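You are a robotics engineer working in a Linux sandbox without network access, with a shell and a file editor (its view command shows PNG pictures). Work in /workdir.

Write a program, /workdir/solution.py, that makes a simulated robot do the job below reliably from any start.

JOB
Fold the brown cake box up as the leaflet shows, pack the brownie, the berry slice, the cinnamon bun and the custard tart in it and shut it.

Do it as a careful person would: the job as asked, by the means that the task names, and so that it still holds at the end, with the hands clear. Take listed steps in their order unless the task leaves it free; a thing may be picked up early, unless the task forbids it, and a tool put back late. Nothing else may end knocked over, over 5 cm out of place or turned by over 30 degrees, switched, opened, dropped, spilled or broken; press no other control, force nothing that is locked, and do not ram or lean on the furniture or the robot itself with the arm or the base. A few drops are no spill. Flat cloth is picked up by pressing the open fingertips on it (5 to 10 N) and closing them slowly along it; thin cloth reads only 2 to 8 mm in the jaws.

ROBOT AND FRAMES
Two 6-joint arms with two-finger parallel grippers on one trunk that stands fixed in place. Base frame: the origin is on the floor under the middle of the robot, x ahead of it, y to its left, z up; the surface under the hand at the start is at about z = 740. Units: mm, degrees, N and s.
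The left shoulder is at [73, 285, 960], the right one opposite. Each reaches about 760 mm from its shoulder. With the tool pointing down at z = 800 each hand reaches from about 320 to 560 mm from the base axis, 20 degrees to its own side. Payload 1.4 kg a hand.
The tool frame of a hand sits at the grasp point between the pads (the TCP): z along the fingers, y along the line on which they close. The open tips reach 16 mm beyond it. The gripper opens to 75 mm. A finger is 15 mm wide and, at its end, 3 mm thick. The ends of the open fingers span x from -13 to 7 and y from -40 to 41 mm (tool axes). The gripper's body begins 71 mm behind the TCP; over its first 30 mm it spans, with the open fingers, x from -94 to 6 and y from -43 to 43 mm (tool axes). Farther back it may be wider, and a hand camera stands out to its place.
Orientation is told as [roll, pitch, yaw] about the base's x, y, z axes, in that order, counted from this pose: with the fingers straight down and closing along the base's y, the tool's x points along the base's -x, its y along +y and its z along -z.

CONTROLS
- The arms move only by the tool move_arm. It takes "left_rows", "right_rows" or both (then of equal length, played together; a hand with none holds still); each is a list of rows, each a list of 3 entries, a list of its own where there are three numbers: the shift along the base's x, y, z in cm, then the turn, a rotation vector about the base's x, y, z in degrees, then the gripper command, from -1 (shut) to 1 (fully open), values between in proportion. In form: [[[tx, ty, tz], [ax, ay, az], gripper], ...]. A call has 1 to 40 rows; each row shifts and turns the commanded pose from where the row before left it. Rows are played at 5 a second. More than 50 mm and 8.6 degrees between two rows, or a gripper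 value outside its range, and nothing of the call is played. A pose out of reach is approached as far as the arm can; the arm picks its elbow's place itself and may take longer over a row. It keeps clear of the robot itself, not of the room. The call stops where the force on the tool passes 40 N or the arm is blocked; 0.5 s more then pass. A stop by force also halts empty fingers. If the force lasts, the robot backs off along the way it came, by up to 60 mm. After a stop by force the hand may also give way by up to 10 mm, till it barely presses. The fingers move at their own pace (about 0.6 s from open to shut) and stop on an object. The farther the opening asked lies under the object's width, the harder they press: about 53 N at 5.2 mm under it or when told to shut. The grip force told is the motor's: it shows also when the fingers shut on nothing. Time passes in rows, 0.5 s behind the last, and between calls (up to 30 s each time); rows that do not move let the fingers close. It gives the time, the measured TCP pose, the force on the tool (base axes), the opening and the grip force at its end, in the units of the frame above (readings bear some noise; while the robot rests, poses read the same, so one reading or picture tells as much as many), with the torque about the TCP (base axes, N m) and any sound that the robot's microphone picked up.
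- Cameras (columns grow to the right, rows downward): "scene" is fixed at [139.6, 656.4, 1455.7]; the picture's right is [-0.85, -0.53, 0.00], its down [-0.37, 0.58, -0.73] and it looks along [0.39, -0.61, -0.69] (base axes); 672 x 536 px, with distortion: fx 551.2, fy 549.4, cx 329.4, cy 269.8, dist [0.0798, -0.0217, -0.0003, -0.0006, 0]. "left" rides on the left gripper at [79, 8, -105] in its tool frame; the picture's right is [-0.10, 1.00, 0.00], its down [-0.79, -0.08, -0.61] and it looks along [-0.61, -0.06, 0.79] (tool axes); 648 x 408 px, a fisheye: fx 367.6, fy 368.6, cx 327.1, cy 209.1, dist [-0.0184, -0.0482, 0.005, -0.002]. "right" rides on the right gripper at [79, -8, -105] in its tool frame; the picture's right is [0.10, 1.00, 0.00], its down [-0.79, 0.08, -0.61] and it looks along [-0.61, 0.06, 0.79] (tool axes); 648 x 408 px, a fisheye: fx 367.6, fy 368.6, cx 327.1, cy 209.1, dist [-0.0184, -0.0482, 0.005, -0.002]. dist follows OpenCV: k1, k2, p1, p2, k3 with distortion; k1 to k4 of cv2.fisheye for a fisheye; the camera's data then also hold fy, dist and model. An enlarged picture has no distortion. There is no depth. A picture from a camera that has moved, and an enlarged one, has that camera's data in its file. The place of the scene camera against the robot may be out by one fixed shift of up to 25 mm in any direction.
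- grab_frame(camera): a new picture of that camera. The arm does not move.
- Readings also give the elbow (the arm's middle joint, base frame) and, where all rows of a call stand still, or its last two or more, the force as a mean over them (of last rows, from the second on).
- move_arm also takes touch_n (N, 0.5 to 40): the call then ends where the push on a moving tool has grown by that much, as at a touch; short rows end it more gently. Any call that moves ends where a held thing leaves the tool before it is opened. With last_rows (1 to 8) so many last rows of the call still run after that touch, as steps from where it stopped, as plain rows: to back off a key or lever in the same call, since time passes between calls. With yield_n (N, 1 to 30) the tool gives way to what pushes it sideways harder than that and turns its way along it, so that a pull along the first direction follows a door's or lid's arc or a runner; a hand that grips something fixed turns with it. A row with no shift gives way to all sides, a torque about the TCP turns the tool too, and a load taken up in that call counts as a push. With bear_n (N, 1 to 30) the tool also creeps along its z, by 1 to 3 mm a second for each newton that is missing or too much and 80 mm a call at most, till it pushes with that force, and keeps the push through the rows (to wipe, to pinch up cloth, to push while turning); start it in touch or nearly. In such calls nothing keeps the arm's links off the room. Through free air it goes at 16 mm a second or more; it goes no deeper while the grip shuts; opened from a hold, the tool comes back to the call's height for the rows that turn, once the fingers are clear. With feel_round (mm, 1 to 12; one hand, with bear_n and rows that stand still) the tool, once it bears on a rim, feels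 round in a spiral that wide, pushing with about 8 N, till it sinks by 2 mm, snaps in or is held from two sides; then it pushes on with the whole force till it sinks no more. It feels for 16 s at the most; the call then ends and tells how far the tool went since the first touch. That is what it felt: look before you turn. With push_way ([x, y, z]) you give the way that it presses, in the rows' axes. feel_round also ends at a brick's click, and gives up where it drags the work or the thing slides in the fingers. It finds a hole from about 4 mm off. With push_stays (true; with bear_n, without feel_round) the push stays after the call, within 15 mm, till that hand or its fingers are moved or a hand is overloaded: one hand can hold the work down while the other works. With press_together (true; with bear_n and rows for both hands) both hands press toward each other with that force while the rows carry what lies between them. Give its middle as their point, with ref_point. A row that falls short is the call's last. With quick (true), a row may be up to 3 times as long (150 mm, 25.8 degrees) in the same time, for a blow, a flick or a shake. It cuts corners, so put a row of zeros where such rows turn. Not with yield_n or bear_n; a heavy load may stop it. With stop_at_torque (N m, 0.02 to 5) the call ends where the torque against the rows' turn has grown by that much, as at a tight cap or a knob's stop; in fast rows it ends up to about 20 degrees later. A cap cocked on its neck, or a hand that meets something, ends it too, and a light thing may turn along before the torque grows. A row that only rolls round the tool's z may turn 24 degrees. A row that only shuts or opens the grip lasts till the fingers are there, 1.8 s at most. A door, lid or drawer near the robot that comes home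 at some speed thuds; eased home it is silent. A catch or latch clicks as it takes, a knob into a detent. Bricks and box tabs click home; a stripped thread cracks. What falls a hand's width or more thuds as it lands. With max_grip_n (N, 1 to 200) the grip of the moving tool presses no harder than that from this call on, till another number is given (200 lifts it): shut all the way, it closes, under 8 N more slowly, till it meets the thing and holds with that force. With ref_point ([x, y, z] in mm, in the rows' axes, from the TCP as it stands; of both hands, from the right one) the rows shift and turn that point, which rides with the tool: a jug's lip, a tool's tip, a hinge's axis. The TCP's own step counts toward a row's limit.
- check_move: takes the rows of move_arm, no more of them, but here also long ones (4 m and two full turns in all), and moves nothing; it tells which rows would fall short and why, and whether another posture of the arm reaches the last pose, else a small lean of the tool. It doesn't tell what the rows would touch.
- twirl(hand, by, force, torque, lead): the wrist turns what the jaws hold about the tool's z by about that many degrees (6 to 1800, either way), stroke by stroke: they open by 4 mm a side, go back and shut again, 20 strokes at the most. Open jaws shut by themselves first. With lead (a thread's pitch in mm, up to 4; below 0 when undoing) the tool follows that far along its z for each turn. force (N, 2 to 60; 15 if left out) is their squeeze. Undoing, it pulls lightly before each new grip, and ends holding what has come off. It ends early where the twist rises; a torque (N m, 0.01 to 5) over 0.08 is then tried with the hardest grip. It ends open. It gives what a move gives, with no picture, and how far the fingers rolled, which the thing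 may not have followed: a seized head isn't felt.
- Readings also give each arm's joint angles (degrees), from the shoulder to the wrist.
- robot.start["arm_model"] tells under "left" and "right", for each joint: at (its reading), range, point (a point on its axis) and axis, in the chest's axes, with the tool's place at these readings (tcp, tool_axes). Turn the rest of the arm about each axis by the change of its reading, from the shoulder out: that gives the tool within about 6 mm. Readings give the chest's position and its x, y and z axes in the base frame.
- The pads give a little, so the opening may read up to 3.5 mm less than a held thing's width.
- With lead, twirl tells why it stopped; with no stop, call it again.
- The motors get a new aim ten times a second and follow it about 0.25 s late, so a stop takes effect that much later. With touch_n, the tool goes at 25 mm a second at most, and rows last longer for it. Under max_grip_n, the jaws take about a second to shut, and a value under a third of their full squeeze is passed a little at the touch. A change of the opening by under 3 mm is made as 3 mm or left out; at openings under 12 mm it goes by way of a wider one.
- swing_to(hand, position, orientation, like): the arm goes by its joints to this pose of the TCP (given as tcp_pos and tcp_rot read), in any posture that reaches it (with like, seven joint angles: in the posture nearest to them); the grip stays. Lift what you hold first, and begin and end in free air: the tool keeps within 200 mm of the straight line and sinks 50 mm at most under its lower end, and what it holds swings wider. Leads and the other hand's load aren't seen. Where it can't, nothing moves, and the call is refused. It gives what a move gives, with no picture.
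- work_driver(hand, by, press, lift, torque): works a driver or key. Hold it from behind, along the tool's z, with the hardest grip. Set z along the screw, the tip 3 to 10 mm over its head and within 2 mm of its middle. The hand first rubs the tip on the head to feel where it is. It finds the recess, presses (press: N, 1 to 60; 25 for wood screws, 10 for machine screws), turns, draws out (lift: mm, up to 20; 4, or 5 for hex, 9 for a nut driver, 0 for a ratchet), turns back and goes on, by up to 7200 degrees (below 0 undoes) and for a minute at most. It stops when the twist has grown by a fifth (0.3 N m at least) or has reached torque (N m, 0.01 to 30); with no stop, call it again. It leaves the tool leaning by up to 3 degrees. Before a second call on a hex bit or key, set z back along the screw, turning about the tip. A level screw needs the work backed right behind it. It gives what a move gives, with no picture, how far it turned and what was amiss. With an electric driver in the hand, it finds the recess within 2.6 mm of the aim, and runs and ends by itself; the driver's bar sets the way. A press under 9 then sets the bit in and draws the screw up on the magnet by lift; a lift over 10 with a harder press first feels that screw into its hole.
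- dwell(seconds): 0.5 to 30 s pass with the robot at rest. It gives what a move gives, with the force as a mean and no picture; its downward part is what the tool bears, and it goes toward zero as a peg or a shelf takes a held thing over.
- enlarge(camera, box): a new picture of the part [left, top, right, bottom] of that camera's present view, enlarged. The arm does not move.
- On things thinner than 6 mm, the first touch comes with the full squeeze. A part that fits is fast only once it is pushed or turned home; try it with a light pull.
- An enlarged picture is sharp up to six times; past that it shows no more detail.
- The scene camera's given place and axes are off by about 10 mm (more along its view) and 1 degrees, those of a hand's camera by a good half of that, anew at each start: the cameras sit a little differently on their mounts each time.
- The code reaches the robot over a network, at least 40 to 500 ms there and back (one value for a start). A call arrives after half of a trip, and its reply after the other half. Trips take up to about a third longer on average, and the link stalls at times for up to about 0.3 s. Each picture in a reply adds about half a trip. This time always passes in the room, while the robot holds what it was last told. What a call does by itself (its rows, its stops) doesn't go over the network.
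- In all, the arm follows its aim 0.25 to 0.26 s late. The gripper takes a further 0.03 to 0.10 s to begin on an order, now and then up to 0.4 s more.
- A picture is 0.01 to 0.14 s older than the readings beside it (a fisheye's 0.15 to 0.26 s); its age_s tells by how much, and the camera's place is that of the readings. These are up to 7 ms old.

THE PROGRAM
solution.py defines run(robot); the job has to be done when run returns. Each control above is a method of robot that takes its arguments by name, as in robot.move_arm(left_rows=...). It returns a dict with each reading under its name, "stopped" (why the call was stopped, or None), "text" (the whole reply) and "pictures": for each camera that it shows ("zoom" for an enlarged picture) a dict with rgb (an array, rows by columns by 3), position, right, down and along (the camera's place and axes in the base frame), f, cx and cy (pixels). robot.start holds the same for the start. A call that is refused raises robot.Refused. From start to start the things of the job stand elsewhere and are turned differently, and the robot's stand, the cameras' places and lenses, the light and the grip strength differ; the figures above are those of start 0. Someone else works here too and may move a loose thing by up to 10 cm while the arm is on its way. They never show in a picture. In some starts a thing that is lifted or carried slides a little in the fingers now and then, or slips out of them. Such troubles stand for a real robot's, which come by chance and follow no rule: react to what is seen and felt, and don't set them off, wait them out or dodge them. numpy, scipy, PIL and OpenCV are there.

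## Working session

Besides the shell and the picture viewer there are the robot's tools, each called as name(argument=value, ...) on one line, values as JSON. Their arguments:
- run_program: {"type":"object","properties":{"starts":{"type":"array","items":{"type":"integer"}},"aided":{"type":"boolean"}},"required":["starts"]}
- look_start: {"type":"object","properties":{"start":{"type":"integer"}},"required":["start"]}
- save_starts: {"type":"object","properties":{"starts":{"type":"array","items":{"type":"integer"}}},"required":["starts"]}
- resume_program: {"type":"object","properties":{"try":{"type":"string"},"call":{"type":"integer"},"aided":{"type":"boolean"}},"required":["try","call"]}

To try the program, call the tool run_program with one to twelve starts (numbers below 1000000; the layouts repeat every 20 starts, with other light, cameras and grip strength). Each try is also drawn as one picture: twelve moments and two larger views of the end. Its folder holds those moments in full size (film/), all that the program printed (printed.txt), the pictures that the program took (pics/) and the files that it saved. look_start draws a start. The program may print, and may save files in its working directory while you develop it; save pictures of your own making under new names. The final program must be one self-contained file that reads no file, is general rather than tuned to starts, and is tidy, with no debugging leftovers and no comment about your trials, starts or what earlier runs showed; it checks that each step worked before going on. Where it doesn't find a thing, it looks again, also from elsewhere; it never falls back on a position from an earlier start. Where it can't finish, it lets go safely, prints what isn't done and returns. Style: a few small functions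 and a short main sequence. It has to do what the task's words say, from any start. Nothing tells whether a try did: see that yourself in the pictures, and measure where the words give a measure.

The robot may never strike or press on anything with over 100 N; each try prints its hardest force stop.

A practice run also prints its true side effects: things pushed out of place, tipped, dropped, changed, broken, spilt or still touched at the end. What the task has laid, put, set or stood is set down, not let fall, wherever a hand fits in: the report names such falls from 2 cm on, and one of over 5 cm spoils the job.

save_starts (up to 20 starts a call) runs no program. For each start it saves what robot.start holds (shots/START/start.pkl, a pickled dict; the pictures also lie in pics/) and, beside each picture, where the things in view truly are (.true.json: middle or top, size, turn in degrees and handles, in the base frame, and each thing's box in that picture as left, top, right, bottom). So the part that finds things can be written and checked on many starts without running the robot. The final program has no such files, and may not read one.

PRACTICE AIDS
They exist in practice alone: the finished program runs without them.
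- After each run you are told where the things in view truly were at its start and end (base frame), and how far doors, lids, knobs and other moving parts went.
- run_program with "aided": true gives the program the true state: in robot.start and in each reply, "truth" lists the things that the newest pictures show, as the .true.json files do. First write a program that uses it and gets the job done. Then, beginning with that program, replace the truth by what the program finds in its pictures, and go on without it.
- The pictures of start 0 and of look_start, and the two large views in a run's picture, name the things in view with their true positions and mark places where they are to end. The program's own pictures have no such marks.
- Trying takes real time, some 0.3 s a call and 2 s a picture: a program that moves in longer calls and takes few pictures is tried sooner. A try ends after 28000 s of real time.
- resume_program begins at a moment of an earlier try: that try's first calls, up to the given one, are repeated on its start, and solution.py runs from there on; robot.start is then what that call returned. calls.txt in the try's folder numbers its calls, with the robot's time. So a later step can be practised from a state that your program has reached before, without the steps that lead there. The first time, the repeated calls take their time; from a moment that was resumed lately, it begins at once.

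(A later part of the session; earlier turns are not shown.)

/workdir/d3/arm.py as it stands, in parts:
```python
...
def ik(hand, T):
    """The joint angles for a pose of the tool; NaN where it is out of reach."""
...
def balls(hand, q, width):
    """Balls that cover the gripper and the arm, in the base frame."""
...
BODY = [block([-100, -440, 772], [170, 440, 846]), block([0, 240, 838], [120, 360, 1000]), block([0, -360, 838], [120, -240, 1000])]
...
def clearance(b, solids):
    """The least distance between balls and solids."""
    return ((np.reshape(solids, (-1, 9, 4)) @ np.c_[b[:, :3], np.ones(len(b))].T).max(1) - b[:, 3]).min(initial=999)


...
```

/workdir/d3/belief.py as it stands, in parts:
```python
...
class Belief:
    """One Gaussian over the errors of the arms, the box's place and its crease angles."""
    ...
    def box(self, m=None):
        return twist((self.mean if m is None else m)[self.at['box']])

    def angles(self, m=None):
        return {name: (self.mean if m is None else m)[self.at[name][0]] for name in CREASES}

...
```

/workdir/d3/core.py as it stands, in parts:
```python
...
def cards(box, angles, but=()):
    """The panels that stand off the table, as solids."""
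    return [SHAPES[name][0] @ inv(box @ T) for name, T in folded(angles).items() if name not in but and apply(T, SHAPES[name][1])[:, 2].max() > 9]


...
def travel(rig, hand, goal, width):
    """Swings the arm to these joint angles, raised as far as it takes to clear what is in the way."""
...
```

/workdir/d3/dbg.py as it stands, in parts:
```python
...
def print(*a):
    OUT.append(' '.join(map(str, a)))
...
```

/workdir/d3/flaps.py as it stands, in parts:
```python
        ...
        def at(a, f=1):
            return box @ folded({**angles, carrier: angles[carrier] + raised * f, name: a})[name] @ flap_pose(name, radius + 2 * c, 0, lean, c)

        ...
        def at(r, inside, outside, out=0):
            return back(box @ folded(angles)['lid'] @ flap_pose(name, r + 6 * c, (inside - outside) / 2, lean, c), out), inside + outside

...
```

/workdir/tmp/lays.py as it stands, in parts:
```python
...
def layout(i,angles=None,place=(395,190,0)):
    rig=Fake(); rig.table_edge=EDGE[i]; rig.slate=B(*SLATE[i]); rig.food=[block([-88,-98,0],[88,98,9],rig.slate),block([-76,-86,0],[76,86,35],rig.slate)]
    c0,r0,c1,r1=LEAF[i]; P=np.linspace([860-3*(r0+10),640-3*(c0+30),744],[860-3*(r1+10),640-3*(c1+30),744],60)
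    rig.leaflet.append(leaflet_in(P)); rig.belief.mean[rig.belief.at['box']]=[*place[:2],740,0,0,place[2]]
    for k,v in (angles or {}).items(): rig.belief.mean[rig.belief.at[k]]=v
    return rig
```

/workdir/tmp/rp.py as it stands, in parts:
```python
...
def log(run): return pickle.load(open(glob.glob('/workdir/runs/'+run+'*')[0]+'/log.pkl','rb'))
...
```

```bash
cd /workdir; python3 - <<'E'
exec(open('/workdir/tmp/rp.py').read().split("if __name__")[0])
L=log('085_start43'); b=Belief()
for k in (364,366,367,368):
    r=L[k]['r']; print(k,r['stopped'],[l for l in r['text'].split('\n') if not l.startswith(('left_','right_','chest'))],r['left_joint angles'],(L[k]['cmd']['left'][:3,3]-r['left_tcp_pos']).round())
print(L[365]['mean'][b.at['left']])
E
grep -h "out of reach" runs/08[345]*/trace.txt | sed 's/[0-9.]\+/N/g' | sort | uniq -c | sort -rn | head
```

```text
364 None ['clock: 927.0', 'left hand out of reach, approached as far as the arm can: row 37 (row 37: joint 6 at its end (1 is at the shoulder); short by 10.0 mm and 2.0 degrees)', "left joints allow a turn about the tool's z of: [0.0, -250.0]"] [19.8, -2.8, 0.0, 105.3, 80.9, 79.0, -117.3] [ 6. -0. -7.]
366 None ['clock: 929.2', 'left hand out of reach, approached as far as the arm can: row 1 (row 1: joint 6 at its end (1 is at the shoulder); short by 9.0 mm and 2.0 degrees)', "left joints allow a turn about the tool's z of: [0.0, -250.0]"] [19.8, -2.6, 0.0, 105.2, 80.9, 79.0, -117.3] [ -7.  -0. -54.]
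367 None ['clock: 931.3', "left joints allow a turn about the tool's z of: [0.0, -250.0]"] [19.7, -2.5, 0.0, 105.1, 80.9, 78.9, -117.4] [ -7.  -0. -54.]
368 None ['clock: 932.7', 'left hand out of reach, approached as far as the arm can: row 3 (row 3: joint 4, 6 at its end (1 is at the shoulder); short by 5.0 mm and 0.0 degrees)', "left joints allow a turn about the tool's z of: [0.0, -250.0]"] [19.7, -1.7, 0.0, 96.8, 87.4, 79.3, -117.0] [ 1.  9. 51.]
[-0.4   0.49  0.2   2.94  1.04  3.57  4.57 -2.33 -0.27]
     13   ! N ['left hand out of reach: row N (row N: joint N at its end (N is at the shoulder); short by N mm and N degrees)']
     11   ! N ['right hand out of reach: row N (row N: joint N at its end (N is at the shoulder); short by N mm and N degrees)']
      3   ! N ["left hand out of reach: row N (row N: the arm would meet the robot's body; short by N mm and N degrees)"]
      2   ! N ["right hand out of reach: row N (row N: the arm would meet the robot's body; short by N mm and N degrees)"]
      1   ! N ['right hand out of reach: row N (row N: joint N at its end (N is at the shoulder); short by N mm and N degrees)', 'heard: thud']
      1   ! N ['left hand out of reach: row N (row N: the arm would meet the other arm; short by N mm and N degrees)', 'the right forearm leant on something, up to N N']
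      1   ! N ['left hand out of reach: row N (row N: joint N, N at its end (N is at the shoulder); short by N mm and N degrees)']
      1   ! N ["left hand out of reach: row N (row N: the arm can't take that pose from this posture; short by N mm and N degrees)"]
```

```bash
cd /workdir; sed -n 362,368p runs/085_start43/calls.txt | cut -c1-200; grep -H -B1 -A1 "out of reach" runs/08[35]*/trace.txt | grep -v "start42\|^--" | sed 's/runs.//; s/.trace.txt//; s/(1 is at the shoulder)//; s/hand out of reach//' | cut -c1-170
```

```text
362 914.7 s move_arm
363 916.2 s move_arm
364 917.6 s move_arm
365 927.0 s move_arm
366 927.4 s grab_frame
367 929.2 s move_arm
368 931.3 s move_arm
083_start46-  room -6 (35, 0, -1) (15, -1, 28)
083_start46:  ! 808 ["left : row 2 (row 2: the arm would meet the robot's body; short by 18.0 mm and 0.0 degrees)"]
083_start46-Another try to fold the front wall: the left hand missed the card.
083_start46:  ! 815 ['left : row 1 (row 1: joint 4 at its end ; short by 30.0 mm and 1.0 degrees)']
083_start46-     
083_start46-  room -6 (35, 0, -1) (0, -1, 15)
083_start46:  ! 851 ["left : row 4 (row 4: the arm would meet the robot's body; short by 12.0 mm and 0.0 degrees)"]
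083_start46-Another try to fold the front wall: the left hand missed the card.
083_start46-  room -6 (35, 0, -1) (15, -1, 28)
083_start46:  ! 905 ["left : row 4 (row 4: the arm would meet the robot's body; short by 11.0 mm and 0.0 degrees)"]
083_start46-Another try to fold the front wall: the left hand missed the card.
083_start57-  room 5 (35, 25, 1) (15, -1, 15)
083_start57:  ! 742 ["right : row 3 (row 3: the arm would meet the robot's body; short by 8.0 mm and 1.0 degrees)"]
083_start57-  12/1/1 12/1/1 12/1/1 12/1/1 12/1/1 12/1/1 12/1/1 12/1/1
083_start57-  closed w0.0 12 1 1 86
083_start57:  ! 780 ['right : row 9 (row 9: joint 4 at its end ; short by 5.0 mm and 0.0 degrees)']
083_start57:  ! 823 ['right : row 1 (row 1: joint 4 at its end ; short by 29.0 mm and 5.0 degrees)']
083_start57:  ! 825 ['left : row 6 (row 6: the arm would meet the other arm; short by 15.0 mm and 3.0 degrees)', 'the right forearm leant on something, up to 4 N']
083_start57-  ! 836 ['the right forearm leant on something, up to 5 N']
085_start43-  room 7 (135, 30, 0, 15, -1)
085_start43:  ! 927 ['left : row 37 (row 37: joint 6 at its end ; short by 10.0 mm and 2.0 degrees)']
085_start43:  ! 929 ['left : row 1 (row 1: joint 6 at its end ; short by 9.0 mm and 2.0 degrees)']
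085_start43-Another try to fold a wing in: the left hand missed the card.
085_start43:  ! 933 ['left : row 3 (row 3: joint 4, 6 at its end ; short by 5.0 mm and 0.0 degrees)']
085_start43-  v372 left 7/132 B[429 147 737.3 15.9 front=89 rim=82 inner=98 back=42 lid=52 side-=89 ear--=90 ear-+=86 wing-=47 side+=90 ear+-=90 ear++=89] T[478 168 763 3
085_start46-Another try to fold a wing in: the left hand does not see the box.
085_start46:  ! 990 ['left : row 7 (row 7: joint 4 at its end ; short by 6.0 mm and 0.0 degrees)']
085_start46-  v465 left 75/173 B[449 180 737.1 39.6 ] T[455 175 746 39.0 tilt3 back=23 lid=46]
085_start51-  squeezed 172 w4.8
085_start51:  ! 1032 ["left : row 1 (row 1: the arm can't take that pose from this posture; short by 0.0 mm and 4.0 degrees)"]
085_start51-     back=30/38 wing-=83/98 
085_start51-Another try to fold a wing in: the left hand does not see the box.
085_start51:  ! 1333 ['left : row 10 (row 10: joint 4 at its end ; short by 4.0 mm and 0.0 degrees)']
085_start51-     
085_start51-Another try to fold a wing in: the left hand does not see the box.
085_start51:  ! 1379 ['left : row 10 (row 10: joint 4 at its end ; short by 8.0 mm and 0.0 degrees)']
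085_start51-     
085_start54-Another try to fold a wing in: the left hand does not see the box.
085_start54:  ! 880 ['left : row 9 (row 9: joint 4 at its end ; short by 9.0 mm and 0.0 degrees)']
085_start54-  v410 left 35/239 B[397 173 735.7 21.9 ] T[421 199 741 26.0 back=29 inner=96 lid=46]
085_start57-  room -1 (30, 0, -1)
085_start57:  ! 798 ["right : row 4 (row 4: the arm would meet the robot's body; short by 16.0 mm and 0.0 degrees)"]
085_start57-  place room 11 [390. 130.  13.]
085_start57-Another try to raise the lid: the left hand does not see the box.
085_start57:  ! 825 ['left : row 10 (row 10: joint 4 at its end ; short by 12.0 mm and 0.0 degrees)']
085_start57:  ! 828 ['right : row 10 (row 10: joint 4 at its end ; short by 6.0 mm and 0.0 degrees)', 'heard: thud']
085_start57-  v356 left 9/137 B[362 118 737.5 12.4 ] T[327 94 742 1.0 ]
085_start57-Another try to shut the lid: the left hand cannot reach [526. 357. 819.].
085_start57:  ! 1425 ['left : row 6 (row 6: joint 4 at its end ; short by 14.0 mm and 0.0 degrees)']
085_start57-     lid=90/94 tuck=73/85 ear-+=85/90 
085_start57-Another try to shut the lid: the left hand cannot reach [524. 358. 818.].
085_start57:  ! 1467 ['left : row 6 (row 6: joint 4 at its end ; short by 14.0 mm and 0.0 degrees)']
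085_start57-     rim=85/80 lid=90/94 tuck=73/85 ear-+=85/90 wing+=99/97 
085_start57-Another try to shut the lid: the left hand cannot reach [522. 358. 818.].
085_start57:  ! 1510 ['left : row 6 (row 6: joint 4 at its end ; short by 9.0 mm and 1.0 degrees)']
085_start57-     rim=85/80 lid=90/94 tuck=73/85 ear-+=85/90 
085_start57-Another try to shut the lid: the left hand cannot reach [522. 357. 818.].
085_start57:  ! 1552 ['left : row 6 (row 6: joint 4 at its end ; short by 14.0 mm and 0.0 degrees)']
085_start57-     rim=86/80 lid=90/94 tuck=74/85 ear-+=85/90 
085_start57-Another try to shut the lid: the left hand cannot reach [521. 357. 818.].
085_start57:  ! 1594 ['left : row 6 (row 6: joint 4 at its end ; short by 9.0 mm and 0.0 degrees)']
085_start57-     rim=86/80 lid=90/94 tuck=74/85 ear-+=85/90 
```

```bash
cd /workdir; for s in 57 46; do echo "#### $s"; sed -n '/== mark d/,$p' runs/085_start$s/trace.txt | grep -v "^ *$\|  grip \|  put \|out of reach" | cut -c1-330 | head -75; done;  for s in 44 54 59; do echo "#### $s"; grep -B3 -A2 "Another" runs/085_start$s/trace.txt | cut -c1-200; grep "true:\| off " runs/085_start$s/trace.txt; done
```

```text
#### 57
== mark d call 333 780s T[329 186 742 -11.0 ear--=90 rim=80 inner=99 front=90 side-=90 ear+-=90]
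  room -1 (30, 0, -1)
  place room 11 [390. 130.  13.]
  room 40 (0, 1, 5)
  v350 left 0/162 B[390 130 737.6 13.0 front=89 rim=82 inner=98 side-=89 ear--=90 ear-+=85 side+=89 ear+-=90 ear++=87] T[353 114 909 13.0 tilt8 rim=76 inner=103]
  v351 left 23/240 B[327 91 737.6 -68.1 ] T[353 114 909 13.0 tilt8 ]
Another try to raise the lid: the left hand does not see the box.
  v356 left 9/137 B[362 118 737.5 12.4 ] T[327 94 742 1.0 ]
     rim=82/76 inner=98/103 
  room 11 (30, 0, -1)
  place room 11 [390. 130.  13.]
  room 40 (0, 1, 5)
  lifted -2 101
     inner=98/102 back=2/-2 lid=38/41 
  lifted 80 42
     back=33/80 lid=47/49 
== mark e call 384 916s T[385 124 741 13.0 rim=79 ear-+=89 back=80 ear++=89 lid=49]
  place room 10 [410. 170.   0.]
  room 18 (135, 12, -15, -20, 1)
  rolled 133 w2.2 [ 3.  1. -0.]
     tuck=-3/-9 wing-=68/69 
  room 14 (0, 1)
  squeezed 172 w4.9
     back=28/32 tuck=-10/-6 wing-=96/97 
  place room 11 [375. 140.  38.]
  room 39 (135, 12, 0, 0, -1)
  rolled 133 w2.2 [-0.  2.  1.]
     wing+=66/69 
  room 48 (0, -1)
  squeezed 172 w4.7
     back=25/29 wing+=90/98 
  place room 11 [400. 170.  -8.]
  room 38 (38, 40, -1)
  rolled 116 w2.0 [ 3. -1. -3.]
     back=15/26 tuck=56/60 wing+=96/98 
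== mark f call 450 1107s T[399 171 741 -9.0 inner=100 ear-+=86 back=26 ear++=86 wing-=97 lid=46 tuck=60 wing+=98]
  place room 11 [370. 130. -25.]
  room 15 (30, 0)
  cinnamon bun off [ 0.3 -1. ] (30, 0) 
  brownie off [1.5 0. ] (30, 0) 
  room 38 (25, 180)
  berry slice off [-2.8 -1.7] (25, 180) 
  room 47 (25, 0)
  custard tart off [-5.3  1.1] (25, 0) 
    true: bro [34 31 13] -90 ber [-33 -35  13] 1 cin [-34  36  15] -46 cus [ 36 -30  13] -48
    seen: [33. 27.] [-34.  35.] [ 36. -33.] [-33. -36.]
== mark g call 548 1311s T[381 136 741 -27.0 ]
  room 13 (0, 1, 35) (0, 1, 20)
    | L84,30 2 R1,30 -1: 40/51/60 | L-3,36 -6 R3,29 -4: 90/57/60 | L-2,37 -5 R3,28 -4: 90/75/60 | L2,39 0 R3,29 -1: 89/75/60
     back=89/89 lid=76/75 ear-+=85/90 
    | L3,39 -2 R-13,77 -4: 86/79/88 | L2,39 -3 R-24,75 -5: 86/78/118 | L0,40 -5 R-23,68 -3: 86/80/125 | L-1,41 -4 R-19,62 -2: 88/81/124 | L1,40 0 R7,64 1: 87/84/92 | L1,40 -1 R18,79 1: 87/89/90 | L60,117 0 R-29,47 2: 87/94/85 | L60,117 0 R-29,47 1: 87/94/85
     lid=90/94 tuck=73/85 ear-+=85/90 
Another try to shut the lid: the left hand cannot reach [526. 357. 819.].
     lid=90/94 tuck=73/85 ear-+=85/90 
Another try to shut the lid: the left hand cannot reach [524. 358. 818.].
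     rim=85/80 lid=90/94 tuck=73/85 ear-+=85/90 wing+=99/97 
Another try to shut the lid: the left hand cannot reach [522. 358. 818.].
     rim=85/80 lid=90/94 tuck=73/85 ear-+=85/90 
Another try to shut the lid: the left hand cannot reach [522. 357. 818.].
     rim=86/80 lid=90/94 tuck=74/85 ear-+=85/90 
Another try to shut the lid: the left hand cannot reach [521. 357. 818.].
     rim=86/80 lid=90/94 tuck=74/85 ear-+=85/90 
== mark h call 643 1611s T[380 136 741 -27.0 side+=90 ear-+=90 back=88 ear++=90 lid=94 tuck=85]
#### 46
== mark d call 421 862s T[361 233 742 14.0 rim=80 front=90 inner=99 ear--=90 ear+-=90 side-=90]
  room 14 (30, -30, -1)
  place room 11 [390. 155.  13.]
  room 44 (0, 1, 20)
  lifted 0 102
     lid=40/41 
  lifted 90 28
     back=38/90 lid=52/47 
== mark e call 453 937s T[397 150 741 12.0 rim=83 side+=89 back=90 lid=47]
  place room 8 [430. 170.  24.]
  room 8 (135, 30, 0, 15, -1)
  v459 left 30/69 B[425 173 737.2 24.7 front=89 rim=82 inner=98 back=38 lid=52 side-=89 ear--=91 ear-+=90 side+=88 ear+-=90 ear++=88] T[433 170 741 24.0 lid=50]
  v460 left 32/70 B[425 173 737.2 24.6 ] T[433 170 741 24.0 ]
Another try to fold a wing in: the left hand does not see the box.
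  v465 left 75/173 B[449 180 737.1 39.6 ] T[455 175 746 39.0 tilt3 back=23 lid=46]
  v466 left 74/164 B[452 178 737.2 39.9 ] T[455 175 746 39.0 tilt3 ]
     front=87/90 rim=90/82 back=21/23 lid=45/46 side+=84/89 ?inner ?ear-- ?ear+- 
  room 6 (40, 0, -1)
  place room 8 [410. 195.  -8.]
  room 22 (135, 12, 0, -20, 1)
  v480 left 138/315 B[409 186 736.7 -7.0 rim=90 back=21 lid=45 side+=86] T[410 195 741 -8.0 inner=96 lid=44]
  v481 left 140/316 B[409 186 736.7 -7.0 ] T[410 195 741 -8.0 ]
Another try to fold a wing in: the left hand does not see the box.
     rim=91/84 ?inner ?ear-- ?ear+- 
  room 10 (40, 0, -1)
  place room 11 [430. 170.  -8.]
  room 19 (135, 12, 0, -20, 1)
  rolled 131 w2.1 [ 5. -1.  0.]
     rim=91/84 back=28/26 lid=39/38 tuck=-13/-12 wing-=78/67 side+=88/89 ?ear-- ?ear+- 
  room 55 (-25, 1)
  squeezed 172 w5.2
     rim=91/84 back=24/26 tuck=-8/-8 wing-=94/97 ?ear-- ?ear+- 
  place room 11 [355. 165.  30.]
  room 39 (135, 12, 20, 0, -1)
  rolled 135 w2.1 [-3. -1. -0.]
     rim=91/85 lid=42/41 wing+=62/69 ?ear-- ?ear+- 
  room 45 (0, -1)
  squeezed 172 w4.4
     rim=91/86 wing+=98/97 ?ear-- ?ear+- 
  place room 11 [400. 170.   8.]
  room 38 (38, 40, -1)
  rolled 116 w2.1 [-3. -2. -3.]
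     rim=91/85 back=19/26 lid=45/46 tuck=67/59 ?ear-- ?ear+- 
== mark f call 574 1292s T[404 173 741 8.0 rim=85 back=26 wing-=97 lid=46 wing+=97 tuck=59]
  place room -1 [410. 130. -25.]
  room 18 (30, 60)
  custard tart off [-7.  -2.8] (30, 60) 
  room 2 (30, 210)
  cinnamon bun off [0. 0.] (30, 210) above
  room 33 (25, 270)
  brownie off [-4.3  0. ] (25, 270) 
  room 25 (25, 180)
  berry slice off [ 6.  -3.4] (25, 180) above
    true: bro [-35 -29  13] 90 ber [ 35 -38  13] 180 cin [35 38 15] -122 cus [-36  39  13] 55
    seen: [ 35. -40.] [-35.  35.] [35. 33.] [-33. -31.]
== mark g call 668 1472s T[415 135 741 -25.0 ]
  room 12 (0, 1, 35) (0, -1, 5)
    | L84,31 2 R0,33 -1: 38/51/59 | L-7,39 -4 R1,33 -3: 90/57/58 | L-8,38 -4 R2,32 -2: 90/73/58 | L1,40 1 R2,32 -1: 86/76/58
     rim=89/84 back=86/86 lid=75/76 tuck=56/58 ear+-=94/90 ?ear-- 
Another try to shut the lid: the right hand cannot reach [390.  83. 864.].
     rim=89/84 back=52/52 lid=57/56 tuck=62/46 ear+-=94/90 ?tuck ?ear-- 
  room 10 (30, -30, -1)
  place room 10 [410. 155.   5.]
  room 18 (0, 1, 5) (0, -1, 35)
    | L83,31 0 R0,33 -1: 52/54/46 | L-4,39 -6 R2,32 -3: 90/57/46 | L-4,39 -6 R2,32 -4: 90/74/46 | L1,40 0 R2,32 -1: 89/73/46
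     rim=89/84 back=89/89 lid=73/74 tuck=42/46 ear+-=94/90 ?ear-- 
    | L1,41 -2 R-16,85 -4: 86/76/97 | L0,42 -4 R-30,81 -6: 86/76/129 | L0,42 -6 R-25,66 -6: 86/80/123 | L-1,43 -4 R-21,59 -3: 89/80/120 | L1,43 -1 R7,64 1: 87/83/92 | L1,42 -1 R18,81 1: 87/89/90 | L59,118 0 R-30,46 -1: 87/94/85 | L59,118 0 R-30,46 0: 87/94/85
     rim=89/84 back=84/88 lid=97/94 tuck=75/85 ear+-=94/90 ?ear-- 
== mark h call 739 1641s T[416 152 741 2.0 back=88 lid=94 tuck=85]
#### 44
  room 39 (135, 12, 0, 0, -1)
  v513 left 18/93 B[395 124 736.1 32.6 front=89 rim=82 inner=98 back=25 lid=45 tuck=-17 side-=88 ear--=90 ear-+=90 wing-=94 side+=89 ear+-=90 ear++=91] T[384 152 774 38.0 tilt4 rim=83 back=26 lid=45 t
  v514 left 10/250 B[493 168 736.1 5.0 ] T[384 152 774 38.0 tilt4 ]
Another try to fold a wing in: the left hand does not see the box.
  v519 left 34/264 B[381 148 736.1 30.0 ] T[415 188 741 36.0 back=28]
     OFF [22. -5. -0.]
  cinnamon bun off [ 2.3 -0.5] (25, 120) 
  brownie off [3.  1.5] (30, 180) 
  berry slice off [ 1.2 -2.5] (25, 0) 
  custard tart off [-2.1 -3.2] (25, 0) 
    true: bro [37 39 13] 90 ber [-35 -33  13] 0 cin [-32  38  15] 164 cus [ 36 -28  13] 38
#### 54
  room 35 (135, 12, 0, 0, -1)
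  v404 left 24/88 B[402 118 735.7 27.1 front=89 rim=83 inner=98 back=26 lid=47 tuck=-4 side-=89 ear--=90 ear-+=90 wing-=95 side+=89 ear+-=90 ear++=91] T[384 156 792 29.0 tilt5 back=25 rim=84 wing-=97 
  v405 left 14/312 B[491 154 735.7 4.1 ] T[384 156 792 29.0 tilt5 ]
Another try to fold a wing in: the left hand does not see the box.
  ! 880 ['left hand out of reach: row 9 (row 9: joint 4 at its end (1 is at the shoulder); short by 9.0 mm and 0.0 degrees)']
  v410 left 35/239 B[397 173 735.7 21.9 ] T[421 199 741 26.0 back=29 inner=96 lid=46]
  cinnamon bun off [1.5 3. ] (25, 270) above
  brownie off [1.3 2.7] (30, 0) 
  berry slice off [0.9 0.9] (40, 270) 
  custard tart off [1.4 0.4] (44, 300) above
    true: bro [39 38 13] 90 ber [-32 -28  13] 90 cin [-33  40  15] 132 cus [ 37 -27  13] 127
#### 59
  room 36 (135, 12, 0, 0, -1)
  v456 left 0/96 B[375 140 738.3 30.0 front=89 rim=82 inner=98 back=25 lid=49 side-=89 ear--=90 ear-+=85 wing-=95 side+=89 ear+-=90 ear++=92] T[405 151 825 28.0 tilt6 ear-+=85 back=26 rim=85 wing-=97 
  v457 left 21/257 B[502 141 738.3 8.7 ] T[405 151 825 28.0 tilt6 ]
Another try to fold a wing in: the left hand does not see the box.
  v462 left 6/242 B[377 135 738.3 26.9 ] T[447 200 741 23.0 back=31 lid=46]
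     back=26/31 lid=48/46 tuck=-1/-10 
  cinnamon bun off [ 2.1 -1.1] (25, 180) 
  custard tart off [ 0.  -1.1] (25, 180) 
  berry slice off [-1.1 -0.6] (35, 0) 
  brownie off [-0.   0.6] (35, 0) above
    true: bro [ 35 -31  13] 0 ber [-33 -34  13] 0 cin [-36  38  15] 72 cus [36 39 13] 52
```

```bash
cd /workdir; python3 - <<'E'
exec(open('/workdir/tmp/rp.py').read().split("if __name__")[0])
for run,a,b in (('085_start59',450,463),('085_start57',343,351)):
  L=log(run)
  for k in range(a,b):
    e=L[k]; r=e['r']; tb=[t for t in r.get('truth') or [] if t['name']=='brown cake box']
    print(k,'%.0f'%r['clock'],'pic' if 'pic' in e else '','L',np.round(r['left_tcp_pos']),np.round(r['left_ft_force']),'R',np.round(r['right_tcp_pos']),e.get('cmd') and e['cmd']['right'][:3,3].round(),np.round(r['right_ft_force']),round(r['right_width']),tb and (tb[0]['centre'],tb[0].get('tilt')),r.get('stopped'))
E
```

```text
450 923  L [249. 558. 962.] [-2. -2. -1.] R [443.  71. 826.] [408.  41. 801.] [ 0.  2. -2.] 9 ([404.0, 150.0, 798.0], 5) None
451 924  L [249. 558. 962.] [-0. -1. -1.] R [444.  72. 832.] [409.  42. 809.] [-0.  1. -2.] 9 ([405.0, 151.0, 804.0], 5) None
452 924  L [249. 558. 962.] [ 0. -1. -0.] R [444.  72. 838.] [409.  42. 815.] [ 0. -1. -2.] 9 ([404.0, 151.0, 810.0], 5) None
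453 925  L [249. 558. 962.] [-1. -2. -0.] R [444.  73. 845.] [409.  43. 821.] [ 1.  0. -2.] 9 ([405.0, 152.0, 817.0], 5) None
454 926  L [249. 558. 962.] [-1. -1.  0.] R [444.  72. 852.] [409.  43. 829.] [ 0. -1. -2.] 9 ([405.0, 151.0, 825.0], 6) None
455 929  L [389. 358. 956.] [1. 0. 1.] R [444.  72. 853.] [409.  43. 829.] [ 0.  0. -1.] 9 ([405.0, 152.0, 825.0], 6) None
456 929 pic L [389. 358. 956.] [1. 0. 1.] R [444.  72. 853.] None [ 0.  0. -1.] 9 ([405.0, 151.0, 825.0], 6) None
457 929 pic L [389. 358. 956.] [1. 0. 1.] R [444.  72. 853.] None [ 0.  0. -1.] 9 ([405.0, 151.0, 825.0], 6) None
458 933  L [ 382.  372. 1041.] [-1. -1. -2.] R [444.  73. 853.] [409.  43. 829.] [ 0. -1.  0.] 9 ([405.0, 152.0, 825.0], 6) None
459 936  L [ 382.  372. 1041.] [-2. -1. -2.] R [445.  88. 946.] [409.  53. 918.] [ 1.  1. -0.] 36 ([447.0, 200.0, 741.0], 0) None
460 942  L [ 382.  372. 1041.] [-3. -1. -1.] R [ 285. -528.  987.] [ 250. -560.  960.] [ 2. -2.  0.] 75 ([447.0, 200.0, 741.0], 0) None
461 945  L [229. 190. 973.] [ 2. -0.  0.] R [ 284. -529.  987.] [ 285. -528.  987.] [ 1. -0.  0.] 75 ([447.0, 200.0, 741.0], 0) None
462 945 pic L [229. 190. 973.] [ 2. -0.  0.] R [ 284. -529.  987.] None [ 1. -0.  0.] 75 ([447.0, 200.0, 741.0], 0) None
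343 810  L [251. 561. 960.] [-1. -2.  0.] R [350.  19. 895.] [367.  16. 868.] [ 0. -1. -2.] 8 ([352.0, 111.0, 821.0], 8) None
344 812  L [251. 561. 960.] [-1. -0.  0.] R [352.  20. 912.] [368.  17. 885.] [ 1.  1. -2.] 8 ([353.0, 113.0, 837.0], 8) None
345 813  L [251. 561. 960.] [-1. -1. -0.] R [352.  20. 928.] [368.  17. 901.] [-0. -2. -2.] 8 ([353.0, 113.0, 854.0], 8) None
346 815  L [251. 561. 960.] [-1. -1.  0.] R [353.  21. 946.] [368.  18. 918.] [-1. -3. -2.] 8 ([353.0, 115.0, 872.0], 7) None
347 816  L [251. 561. 960.] [-1. -1. -1.] R [353.  21. 964.] [369.  18. 936.] [-1. -0. -1.] 8 ([353.0, 115.0, 890.0], 8) None
348 818  L [251. 561. 960.] [-1. -2. -1.] R [353.  21. 982.] [368.  17. 953.] [-2. -3. -2.] 8 ([353.0, 114.0, 908.0], 8) None
349 820  L [299. 525. 832.] [-2. -3.  0.] R [353.  21. 983.] [368.  17. 953.] [-1. -2. -2.] 8 ([353.0, 114.0, 909.0], 8) None
350 820 pic L [299. 525. 832.] [-2. -3.  0.] R [353.  21. 983.] None [-1. -2. -2.] 8 ([353.0, 114.0, 909.0], 8) None
```

```bash
cd /workdir; python3 - <<'E'
exec(open('/workdir/tmp/rp.py').read().split("if __name__")[0])
for run,a,b in (('085_start59',441,449),('085_start54',391,399)):
  L=log(run)
  for k in range(a,b):
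    e=L[k]; r=e['r']; tb=[t for t in r.get('truth') or [] if t['name']=='brown cake box']
    print(k,'%.0f'%r['clock'],'pic' if 'pic' in e else '','R',np.round(r['right_tcp_pos']),e.get('cmd') and e['cmd']['right'][:3,3].round(),np.round(r['right_ft_force']),np.round(r['right_joint angles']),tb and (tb[0]['centre']),r.get('stopped'),[l[:200] for l in r['text'].split('\n') if not l.startswith(('left_','right_','chest','clock'))])
E
```

```text
441 903  R [461. 103. 777.] [419.  69. 743.] [ 1. -0.  2.] [ 53.  57.   0.  77.  10. 125.  35.] [459.0, 186.0, 742.0] None ["left joints allow a turn about the tool's z of: [100.0, -140.0]"]
442 905  R [461. 104. 777.] [419.  69. 743.] [-0. -0.  1.] [ 53.  57.   0.  77.  10. 124.  35.] [458.0, 186.0, 742.0] None ["left joints allow a turn about the tool's z of: [120.0, -120.0]"]
443 905 pic R [461. 104. 777.] None [-0. -0.  1.] [ 53.  57.   0.  77.  10. 124.  35.] [458.0, 186.0, 742.0] None ['taken']
444 913  R [460. 104. 777.] [419.  69. 743.] [ 1. -1.  1.] [ 53.  57.   0.  77.  10. 124.  35.] [458.0, 187.0, 742.0] None ["left joints allow a turn about the tool's z of: [120.0, -120.0]"]
445 918  R [452.  86. 796.] [418.  57. 773.] [ 1.  1. -2.] [ 48.  44.   0. 106. -24. 105.  17.] [415.0, 168.0, 773.0] None ["right joints allow a turn about the tool's z of: [100.0, -130.0]"]
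446 919  R [441.  69. 801.] [406.  38. 775.] [ 2.  2. -1.] [ 47.  41.   0. 107. -18. 104.  14.] [401.0, 148.0, 773.0] None ["right joints allow a turn about the tool's z of: [100.0, -130.0]"]
447 920  R [442.  70. 807.] [408.  40. 783.] [-0.  0. -1.] [ 47.  40.   0. 106. -17. 104.  14.] [403.0, 149.0, 779.0] None ["right joints allow a turn about the tool's z of: [100.0, -130.0]"]
448 921  R [443.  70. 813.] [408.  40. 789.] [-0. -1. -1.] [ 47.  39.   0. 106. -16. 104.  14.] [403.0, 150.0, 785.0] None ["right joints allow a turn about the tool's z of: [100.0, -130.0]"]
391 851 pic R [406. 101. 774.] None [0. 0. 2.] [ 54.  54.   0.  77.  25. 115.  44.] [433.0, 193.0, 742.0] None ['taken']
392 859  R [406. 101. 774.] [367.  64. 748.] [ 0. -1.  2.] [ 54.  54.   0.  77.  25. 115.  44.] [433.0, 194.0, 742.0] None ["left joints allow a turn about the tool's z of: [120.0, -120.0]"]
393 864  R [403.  74. 788.] [372.  45. 771.] [ 2.  2. -0.] [ 49.  40.   0. 106.  -9.  99.  22.] [395.0, 174.0, 769.0] None ["right joints allow a turn about the tool's z of: [90.0, -140.0]"]
394 865  R [393.  56. 790.] [360.  24. 772.] [ 0.  0. -1.] [ 48.  38.   0. 107.  -2.  99.  19.] [381.0, 154.0, 763.0] None ["right joints allow a turn about the tool's z of: [100.0, -140.0]"]
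395 866  R [394.  57. 793.] [362.  26. 775.] [ 2.  2. -2.] [ 48.  37.   0. 106.  -2.  99.  19.] [382.0, 155.0, 766.0] None ["right joints allow a turn about the tool's z of: [100.0, -140.0]"]
396 867  R [394.  58. 796.] [363.  29. 780.] [ 0.  0. -2.] [ 48.  37.   0. 106.  -2.  99.  19.] [384.0, 156.0, 770.0] None ["right joints allow a turn about the tool's z of: [100.0, -140.0]"]
397 868  R [396.  59. 800.] [363.  29. 783.] [ 1.  0. -1.] [ 48.  36.   0. 106.  -2.  99.  19.] [385.0, 157.0, 774.0] None ["right joints allow a turn about the tool's z of: [100.0, -140.0]"]
398 869  R [394.  58. 803.] [362.  27. 786.] [-1.  1. -2.] [ 48.  36.   0. 106.  -0.  99.  19.] [383.0, 155.0, 777.0] None ["right joints allow a turn about the tool's z of: [100.0, -140.0]"]
```

```bash
cd /workdir; python3 - <<'E'
exec(open('/workdir/tmp/rp.py').read().split("if __name__")[0])
for run,a,b in (('085_start59',412,441),):
  L=log(run)
  for k in range(a,b):
    e=L[k]; r=e['r']; tb=[t for t in r.get('truth') or [] if t['name']=='brown cake box']
    if 'pic' not in e: print(k,'%.0f'%r['clock'],'R',np.round(r['right_tcp_pos']),(e['cmd']['right'][:3,3]-r['right_tcp_pos']).round(),np.round(r['right_ft_force']),'L',np.round(r['left_ft_force']),round(r['left_width']),tb and (tb[0]['centre']),r.get('stopped'),[l[:200] for l in r['text'].split('\n') if not l.startswith(('left_','right_','chest','clock')) and 'joints allow' not in l])
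E
```

```text
412 833 R [447.  99. 770.] [-28. -30. -27.] [-2. -2. 21.] L [-0.  1. -0.] 62 [444.0, 186.0, 741.0] None []
414 835 R [448.  99. 770.] [-28. -30. -27.] [-3. -2. 21.] L [-0.  0.  1.] 62 [444.0, 186.0, 741.0] None []
415 837 R [448.  99. 770.] [-28. -30. -27.] [-4. -2. 22.] L [-4. -1.  0.] 2 [444.0, 186.0, 741.0] None []
416 842 R [460. 106. 776.] [-41. -36. -34.] [0. 0. 2.] L [-0.  1. -0.] 2 [454.0, 189.0, 742.0] stopped in row 17 (left hand): the held thing left the tool; the commanded pose is now the measured one ['stopped in row 17 (left hand): the held thing left the tool; the commanded pose is now the measured one']
417 843 R [462. 108. 778.] [-42. -38. -35.] [ 0. -2.  2.] L [2. 2. 1.] 2 [453.0, 190.0, 743.0] None []
418 845 R [465. 111. 781.] [-45. -42. -38.] [-1. -3.  3.] L [3. 3. 1.] 2 [452.0, 194.0, 747.0] None []
419 848 R [460. 102. 776.] [-41. -32. -33.] [ 1. -2.  3.] L [-2.  3.  2.] 5 [460.0, 184.0, 742.0] None []
420 849 R [461. 101. 776.] [-42. -32. -33.] [1. 1. 1.] L [-3.  0. -0.] 28 [462.0, 183.0, 742.0] None []
421 851 R [460. 104. 776.] [-41. -34. -34.] [-0. -1.  1.] L [-1. -1. -1.] 28 [458.0, 186.0, 742.0] None []
422 854 R [460. 104. 776.] [-41. -35. -34.] [ 1. -0.  1.] L [-2.  0. -1.] 75 [457.0, 187.0, 742.0] None []
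424 864 R [460. 104. 776.] [-41. -35. -34.] [-1. -1.  1.] L [-1.  0.  0.] 62 [457.0, 187.0, 742.0] None []
426 866 R [460. 104. 776.] [-41. -35. -34.] [ 1. -0.  1.] L [ 1.  0. -0.] 62 [457.0, 187.0, 742.0] None []
427 868 R [460. 104. 776.] [-41. -35. -33.] [ 1. -1.  1.] L [-2.  0.  1.] 2 [457.0, 187.0, 742.0] None []
428 871 R [459. 104. 776.] [-40. -35. -33.] [ 1. -0.  2.] L [-4.  1.  1.] 2 [456.0, 187.0, 742.0] None []
429 872 R [460. 104. 776.] [-40. -35. -33.] [ 2. -1.  1.] L [-2. -0.  1.] 2 [456.0, 187.0, 742.0] None []
430 875 R [459. 104. 776.] [-40. -35. -33.] [ 1. -0.  2.] L [2. 0. 2.] 2 [456.0, 188.0, 742.0] None []
431 876 R [459. 104. 776.] [-40. -35. -33.] [1. 0. 1.] L [-1. -0. -0.] 28 [456.0, 188.0, 742.0] None []
432 878 R [459. 104. 776.] [-40. -35. -33.] [ 0. -1.  1.] L [-0.  0. -0.] 28 [456.0, 188.0, 742.0] None []
433 883 R [459. 105. 776.] [-40. -36. -33.] [-0. -1.  2.] L [-2. -0. -0.] 75 [456.0, 188.0, 742.0] None []
435 889 R [460. 105. 776.] [-40. -36. -33.] [ 0. -1.  2.] L [-2. -1. -1.] 68 [455.0, 188.0, 742.0] None []
437 891 R [460. 105. 776.] [-40. -36. -33.] [ 0. -1.  1.] L [-0.  0.  1.] 58 [455.0, 188.0, 742.0] None []
438 894 R [462. 103. 777.] [-43. -34. -34.] [2. 0. 0.] L [-5. -1. -1.] 34 [464.0, 185.0, 742.0] None []
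439 898 R [462. 102. 777.] [-43. -33. -34.] [ 3. -2.  1.] L [-3.  1.  2.] 5 [463.0, 184.0, 742.0] None []
440 900 R [461. 103. 777.] [-42. -34. -34.] [1. 0. 1.] L [-3. -0.  0.] 64 [460.0, 186.0, 742.0] None []
```

```bash
cd /workdir; python3 tmp/t3.py 085_start46 975 1003 left "'lid'" "back wall,lid,left lid wing"; python3 tmp/t3.py 085_start43 928 950 left "'lid'" "back wall,lid,left lid wing"; grep -n "SHAPES" d3/blank.py | head; sed -n '/^PANELS/,/^def family/p' d3/blank.py | head -60
```

```text
455 976 [ -28  -20 -363] [   4   28 -316] w74 F [ 1  0 -1] [90, 47, 0] [432.0, 171.0] 24.0 
456 977 [ -28  -20 -363] [   4   28 -316] w74 F [ 2  0 -1] [90, 47, 0] [432.0, 170.0] 24.0 
457 978 [ -28  -20 -363] [   4   28 -316] w74 F [ 1  0 -1] [90, 47, 0] [433.0, 170.0] 24.0 
458 987 [ -82  244 -129] [-113  203 -163] w62 F [1 1 1] [90, 50, 0] [433.0, 170.0] 24.0 
459 look left (np.int64(30), np.int64(69)) [-8.  3.]
460 look left (np.int64(32), np.int64(70)) [-8.  3.]
461 990 [ -69  272 -152] [-106  222 -193] w74 F [0 1 0] [90, 50, 0] [433.0, 170.0] 24.0 
462 994 [ -69  273 -151] [-106  223 -192] w74 F [1 1 0] [90, 50, 0] [433.0, 171.0] 24.0 
463 999 [-69 361  56] [-106  364   -8] w74 F [1 0 0] [37, 50, 0] [433.0, 171.0] 24.0 
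366 929 [-85 336  49] [-117  337   -4] w62 F [2 0 2] [40, 52, 0] [438.0, 149.0] 16.0 
367 931 [-100  336   23] [-100  336   23] w0 F [1 0 1] [40, 52, 0] [438.0, 149.0] 16.0 
368 933 [-96 369  25] [-96 369  25] w0 F [0 1 1] [40, 52, 0] [438.0, 149.0] 16.0 
369 936 [-96 369  25] [-96 369  25] w0 F [0 2 0] [40, 52, 0] [439.0, 150.0] 16.0 
370 942 [-96 369  25] [-96 369  25] w0 F [0 1 1] [40, 52, 0] [439.0, 150.0] 16.0 
371 948 [-109  285   31] [-109  258  100] w75 F [-1 -1  0] [25, 45, 0] [478.0, 168.0] 38.0 13
372 look left (np.int64(7), np.int64(132)) [-49. -21.]
373 look left (np.int64(46), np.int64(122)) [-14.  16.]
56:SHAPES = {name: panel_shape(panel[3]) for name, panel in PANELS.items()}
57:EDGE_OWNER = np.concatenate([[i] * len(shape[1]) for i, shape in enumerate(SHAPES.values())])
58:EDGE_POINTS, EDGE_WAYS = (np.vstack([shape[k] for shape in SHAPES.values()]) for k in (1, 2))
63:    planes = np.array([SHAPES[name][0] @ inv(T) for name, T in places.items()], np.float32)
PANELS = blank_panels()


def folded(angles):
    """For each panel the motion that takes it from the flat blank to its place at these crease angles."""
    places = {}
    for name, (parent, at, axis, _) in PANELS.items():
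        places[name] = places[parent] @ hinge([*at, CARD / 2], axis, angles.get(name, 0)) if parent else np.eye(4)
    return places


def panel_shape(outline):
    """A panel's bounding planes, and points and directions along its edges."""
    o = np.array(outline + outline[:1], float)
    out = np.array([unit([b[1] - a[1], a[0] - b[0], 0]) for a, b in zip(o, o[1:])])
    planes = np.vstack([np.c_[out, -(out[:, :2] * o[:-1]).sum(1)], [[0, 0, 1, -CARD]], [[0, 0, -1, 0]] * (9 - len(o))])
    edges = [along(np.c_[o, np.full(len(o), z)], 7) for z in (0, CARD)]
    return planes, np.vstack([e[0] for e in edges]), np.vstack([e[1] for e in edges])


SHAPES = {name: panel_shape(panel[3]) for name, panel in PANELS.items()}
EDGE_OWNER = np.concatenate([[i] * len(shape[1]) for i, shape in enumerate(SHAPES.values())])
EDGE_POINTS, EDGE_WAYS = (np.vstack([shape[k] for shape in SHAPES.values()]) for k in (1, 2))


def cast(places, directions):
    """Distance to the first card that each ray from the origin meets, and a number for the face met."""
    planes = np.array([SHAPES[name][0] @ inv(T) for name, T in places.items()], np.float32)
    slope = np.einsum('nk,pfk->npf', directions.astype(np.float32), planes[..., :3])
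    t = -planes[..., 3] / np.where(np.abs(slope) < 1e-9, 1e-9, slope)
    entries = np.where(slope < 0, t, -np.inf)
    near = entries.max(2)
    near[(near > np.where(slope < 0, np.inf, t).min(2)) | (near < 0)] = np.inf
    n, first = np.arange(len(near)), near.argmin(1)
    return near[n, first], np.round(planes[first, entries[n, first].argmax(1), :3] @ [5, 11, 17])


def edge_points(places, which=slice(None)):
    T = np.array(list(places.values()))[EDGE_OWNER[which]]
    return np.einsum('nij,nj->ni', T[:, :3, :3], EDGE_POINTS[which]) + T[:, :3, 3], np.einsum('nij,nj->ni', T[:, :3, :3], EDGE_WAYS[which])


def family(name):
```

```bash
cd /workdir; cat tmp/lays.py | head -40; cat d3/off.py | head -50; python3 tmp/t3.py 085_start46 998 1012 left "'lid'" "back wall,lid,left lid wing"
```

```text
LEAF={0:(42,64,182,96),1:(40,72,175,57),2:(50,64,186,19),3:(70,80,212,80),4:(11,111,153,91),5:(33,46,170,47),6:(63,89,208,96),7:(46,47,182,71),8:(58,26,197,25),9:(60,67,202,68),10:(82,60,218,42),11:(75,75,207,70),12:(26,49,166,32),13:(30,37,168,24),14:(87,66,225,54),15:(35,51,180,66),16:(65,63,208,93),17:(22,48,162,71),18:(35,67,178,97),19:(54,52,195,38)}
SLATE={0:(428,-240,-63),1:(512,-220,28),2:(638,-179,-12),3:(439,-311,-51),4:(459,-143,-6),5:(523,-130,-37),6:(413,-87,69),7:(489,-270,1),8:(527,-206,-10),9:(377,-296,-62),10:(563,-266,-25),11:(298,-213,135),12:(462,-183,83),13:(573,-135,176),14:(670,-370,20),15:(554,-164,0),16:(354,-290,11),17:(491,-104,-5),18:(512,-209,20),19:(632,-164,8)}
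EDGE=[191,224,280,125,152,287,170,227,275,200,230,140,250,290,200,235,190,227,190,290]
def layout(i,angles=None,place=(395,190,0)):
    rig=Fake(); rig.table_edge=EDGE[i]; rig.slate=B(*SLATE[i]); rig.food=[block([-88,-98,0],[88,98,9],rig.slate),block([-76,-86,0],[76,86,35],rig.slate)]
    c0,r0,c1,r1=LEAF[i]; P=np.linspace([860-3*(r0+10),640-3*(c0+30),744],[860-3*(r1+10),640-3*(c1+30),744],60)
    rig.leaflet.append(leaflet_in(P)); rig.belief.mean[rig.belief.at['box']]=[*place[:2],740,0,0,place[2]]
    for k,v in (angles or {}).items(): rig.belief.mean[rig.belief.at[k]]=v
    return rig
import json,pickle,os,sys,time
_d='/workdir/d3'
for _f in os.environ.get('MODS','geo').split(): exec(open(f'{_d}/{_f}.py').read())
np.set_printoptions(precision=2,suppress=True,linewidth=170)
def load(f):
    p=json.load(open(f.replace('.png','.json')))
    p={k:(np.array(v,float) if isinstance(v,list) else v) for k,v in p.items()}
    p['rgb']=cv2.imread(f)[:,:,::-1].copy(); return p
def save(f,rgb): cv2.imwrite(f,np.ascontiguousarray(rgb[:,:,::-1]))
def start(i):
    s=pickle.load(open(f'/workdir/shots/{i}/start.pkl','rb')); th={}
    for c in('scene','left','right'):
        for x in json.load(open(f'/workdir/shots/{i}/pics/000_{c}.true.json'))['things']: th[x['name'].replace('brown cake box','').strip()]=x
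    return s,th
def sheet(ims,cols,f,scale=1):
    ims=[cv2.resize(i,None,fx=scale,fy=scale,interpolation=cv2.INTER_AREA) if scale!=1 else i for i in ims]
    h=max(i.shape[0] for i in ims);w=max(i.shape[1] for i in ims)
    W=np.full((h*((len(ims)+cols-1)//cols),w*cols,3),255,np.uint8)
    for k,i in enumerate(ims): W[k//cols*h:k//cols*h+i.shape[0],k%cols*w:k%cols*w+i.shape[1]]=i if i.ndim==3 else i[...,None]
    save(f,W)
def dots(im,uv,col=(0,255,255),r=1):
    for p in uv:
        if np.all(np.abs(p)<5000): cv2.circle(im,tuple((p*8).astype(int).tolist()),int(r*8),col,-1,cv2.LINE_AA,3)
    return im
def tool_of(r,h): return pose(r[h+'_tcp_pos'],Rotation.from_euler('xyz',r[h+'_tcp_rot'],degrees=True).as_matrix()@DOWN)
class Fake:
    def __init__(s): s.leaflet,s.food,s.cakes,s.table_edge,s.busy,s.belief,s.slate=[],[],{},0,set(),Belief(),None
    def width(s,h): return 0
def B(x,y,yaw): return pose([x,y,740],rot(Z,yaw))
def angs(**k):
    a={n:0 for n in CREASES}
    for n in CREASES:
        for key,v in k.items():
            if key in (n, n[0]): a[n]=v
    return a
def why(rig,hand,track,box,A,moving,arm):
    worst={}
    for i,part in enumerate(track):
        for j,(T,w) in enumerate(part):
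            q=ik(hand,T)
            if np.isnan(q[0]): worst['reach']=(-99,i,j); continue
            b=balls(hand,q,w); palm=b[:-11][b[:-11,3]>12]; m=np.minimum(q-LOW,HIGH-q)
            d={'j%d'%(k+1):3*m[k] for k in range(6)}
            d.update(elbow=2*(q[2]-30),body=clearance(b[:-3],BODY+rig.leaflet+rig.food),card=3*clearance(b,cards(box,A,moving if i else ())),arm=gap(b,arm)-35,own=gap(palm,b[-3:]),table=(palm[:,2]-palm[:,3]).min()-TABLE+10)
            for k,v in d.items():
                if v<worst.get(k,(30,))[0]: worst[k]=(v,i,j)
    return ' '.join('%s %.0f@%d.%d'%(k,*v) for k,v in sorted(worst.items(),key=lambda x:x[1][0])[:3])

def said(*a): pass
463 999 [-69 361  56] [-106  364   -8] w74 F [1 0 0] [37, 50, 0] [433.0, 171.0] 24.0 
464 1005 [-106  286   38] [-107  259  107] w74 F [ 0 -1  0] [23, 46, 0] [455.0, 175.0] 39.0 3
465 look left (np.int64(75), np.int64(173)) [-6.  5.]
466 look left (np.int64(74), np.int64(164)) [-3.  3.]
467 1009 [-94 311 102] [-52 288 159] w74 F [1 0 2] [23, 46, 0] [455.0, 175.0] 39.0 3
468 look left (np.int64(192), np.int64(224)) [-4.  1.]
```

```bash
cd /workdir; cat > tmp/tr1.py <<'E'
import os; os.environ['MODS']='geo arm blank eye belief rig core survey'
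exec(open('/workdir/tmp/rp.py').read().split("if __name__")[0])
exec(open('/workdir/tmp/lays.py').read())
# every long move of the logs: least card clearance along the path that travel would take
def Q(r,h): return np.delete(np.array(r[h+'_joint angles'],float),2)
for run in sys.argv[1:]:
    L=log(run); rig=layout(int(run.split('start')[1])%20); out=[]
    for k,e in enumerate(L):
        if 'pic' in e: rig.belief.mean=e['mean'] if e['score'][0]>max(25,.5*e['score'][1]) else e['prior'][0]; continue
        if 'cakes' in e or k<2 or k+1>=len(L) or 'pic' not in L[k+1]: continue
        h=L[k+1]['cam']; a,b=Q(L[k-1]['r'],h),Q(e['r'],h)
        if np.abs(a-b).max()<10: continue
        rig.belief.mean=L[k+1]['prior'][0]
        rig.joints=lambda hand: Q(L[k-1]['r'],hand); got=[]
        rig.play=lambda ways,**o: got.append(ways) or True
        rig.command={}; rig.reading=lambda hand: None; rig.last={'stopped':None}
        t0=time.time()
        try: travel(rig,h,b,75)
        except Trouble: pass
        card=cards(rig.belief.box(),rig.belief.angles()); qs=[ik(h,T) for T,w in got[0][h]]
        c=[clearance(balls(h,q,75),card) for q in [a]+qs]; f=[clearance(balls(h,q,75)[:-3],BODY+rig.leaflet+rig.food) for q in qs]
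        if min(c)<12 or min(f)<5: out.append('%d%s:%.0f/%.0f/%.0f%s'%(k,h[0],c[0],min(c),c[-1],' f%.0f'%min(f) if min(f)<5 else ''))
    print(run,*out)
E
python3 tmp/tr1.py 085_start46 085_start43 085_start59 085_start44
```

```text
085_start46 143l:38/38/122 f-11 156l:121/40/40 f2 452l:-17/-17/73 464l:31/1/1 467l:1/1/18 489l:98/11/11 512l:35/9/9 514l:11/11/42 699r:-7/-7/51 f-6 714l:15/6/6 716l:7/7/28 737r:-9/-10/47 f2
085_start43 358l:-17/-17/65 371l:38/0/0 374l:0/0/28 377l:28/11/11 380l:11/-5/-5 382l:-5/-5/82
085_start59 406l:-20/-20/79 422l:18/7/7 433l:22/9/9 435l:10/10/20 442l:18/12/12 509l:28/9/9 617r:-6/-8/44
085_start44 462l:10/10/141 474l:-22/-22/63 490l:6/6/21 674r:144/21/21 f-2 692r:-11/-11/35 f3
```

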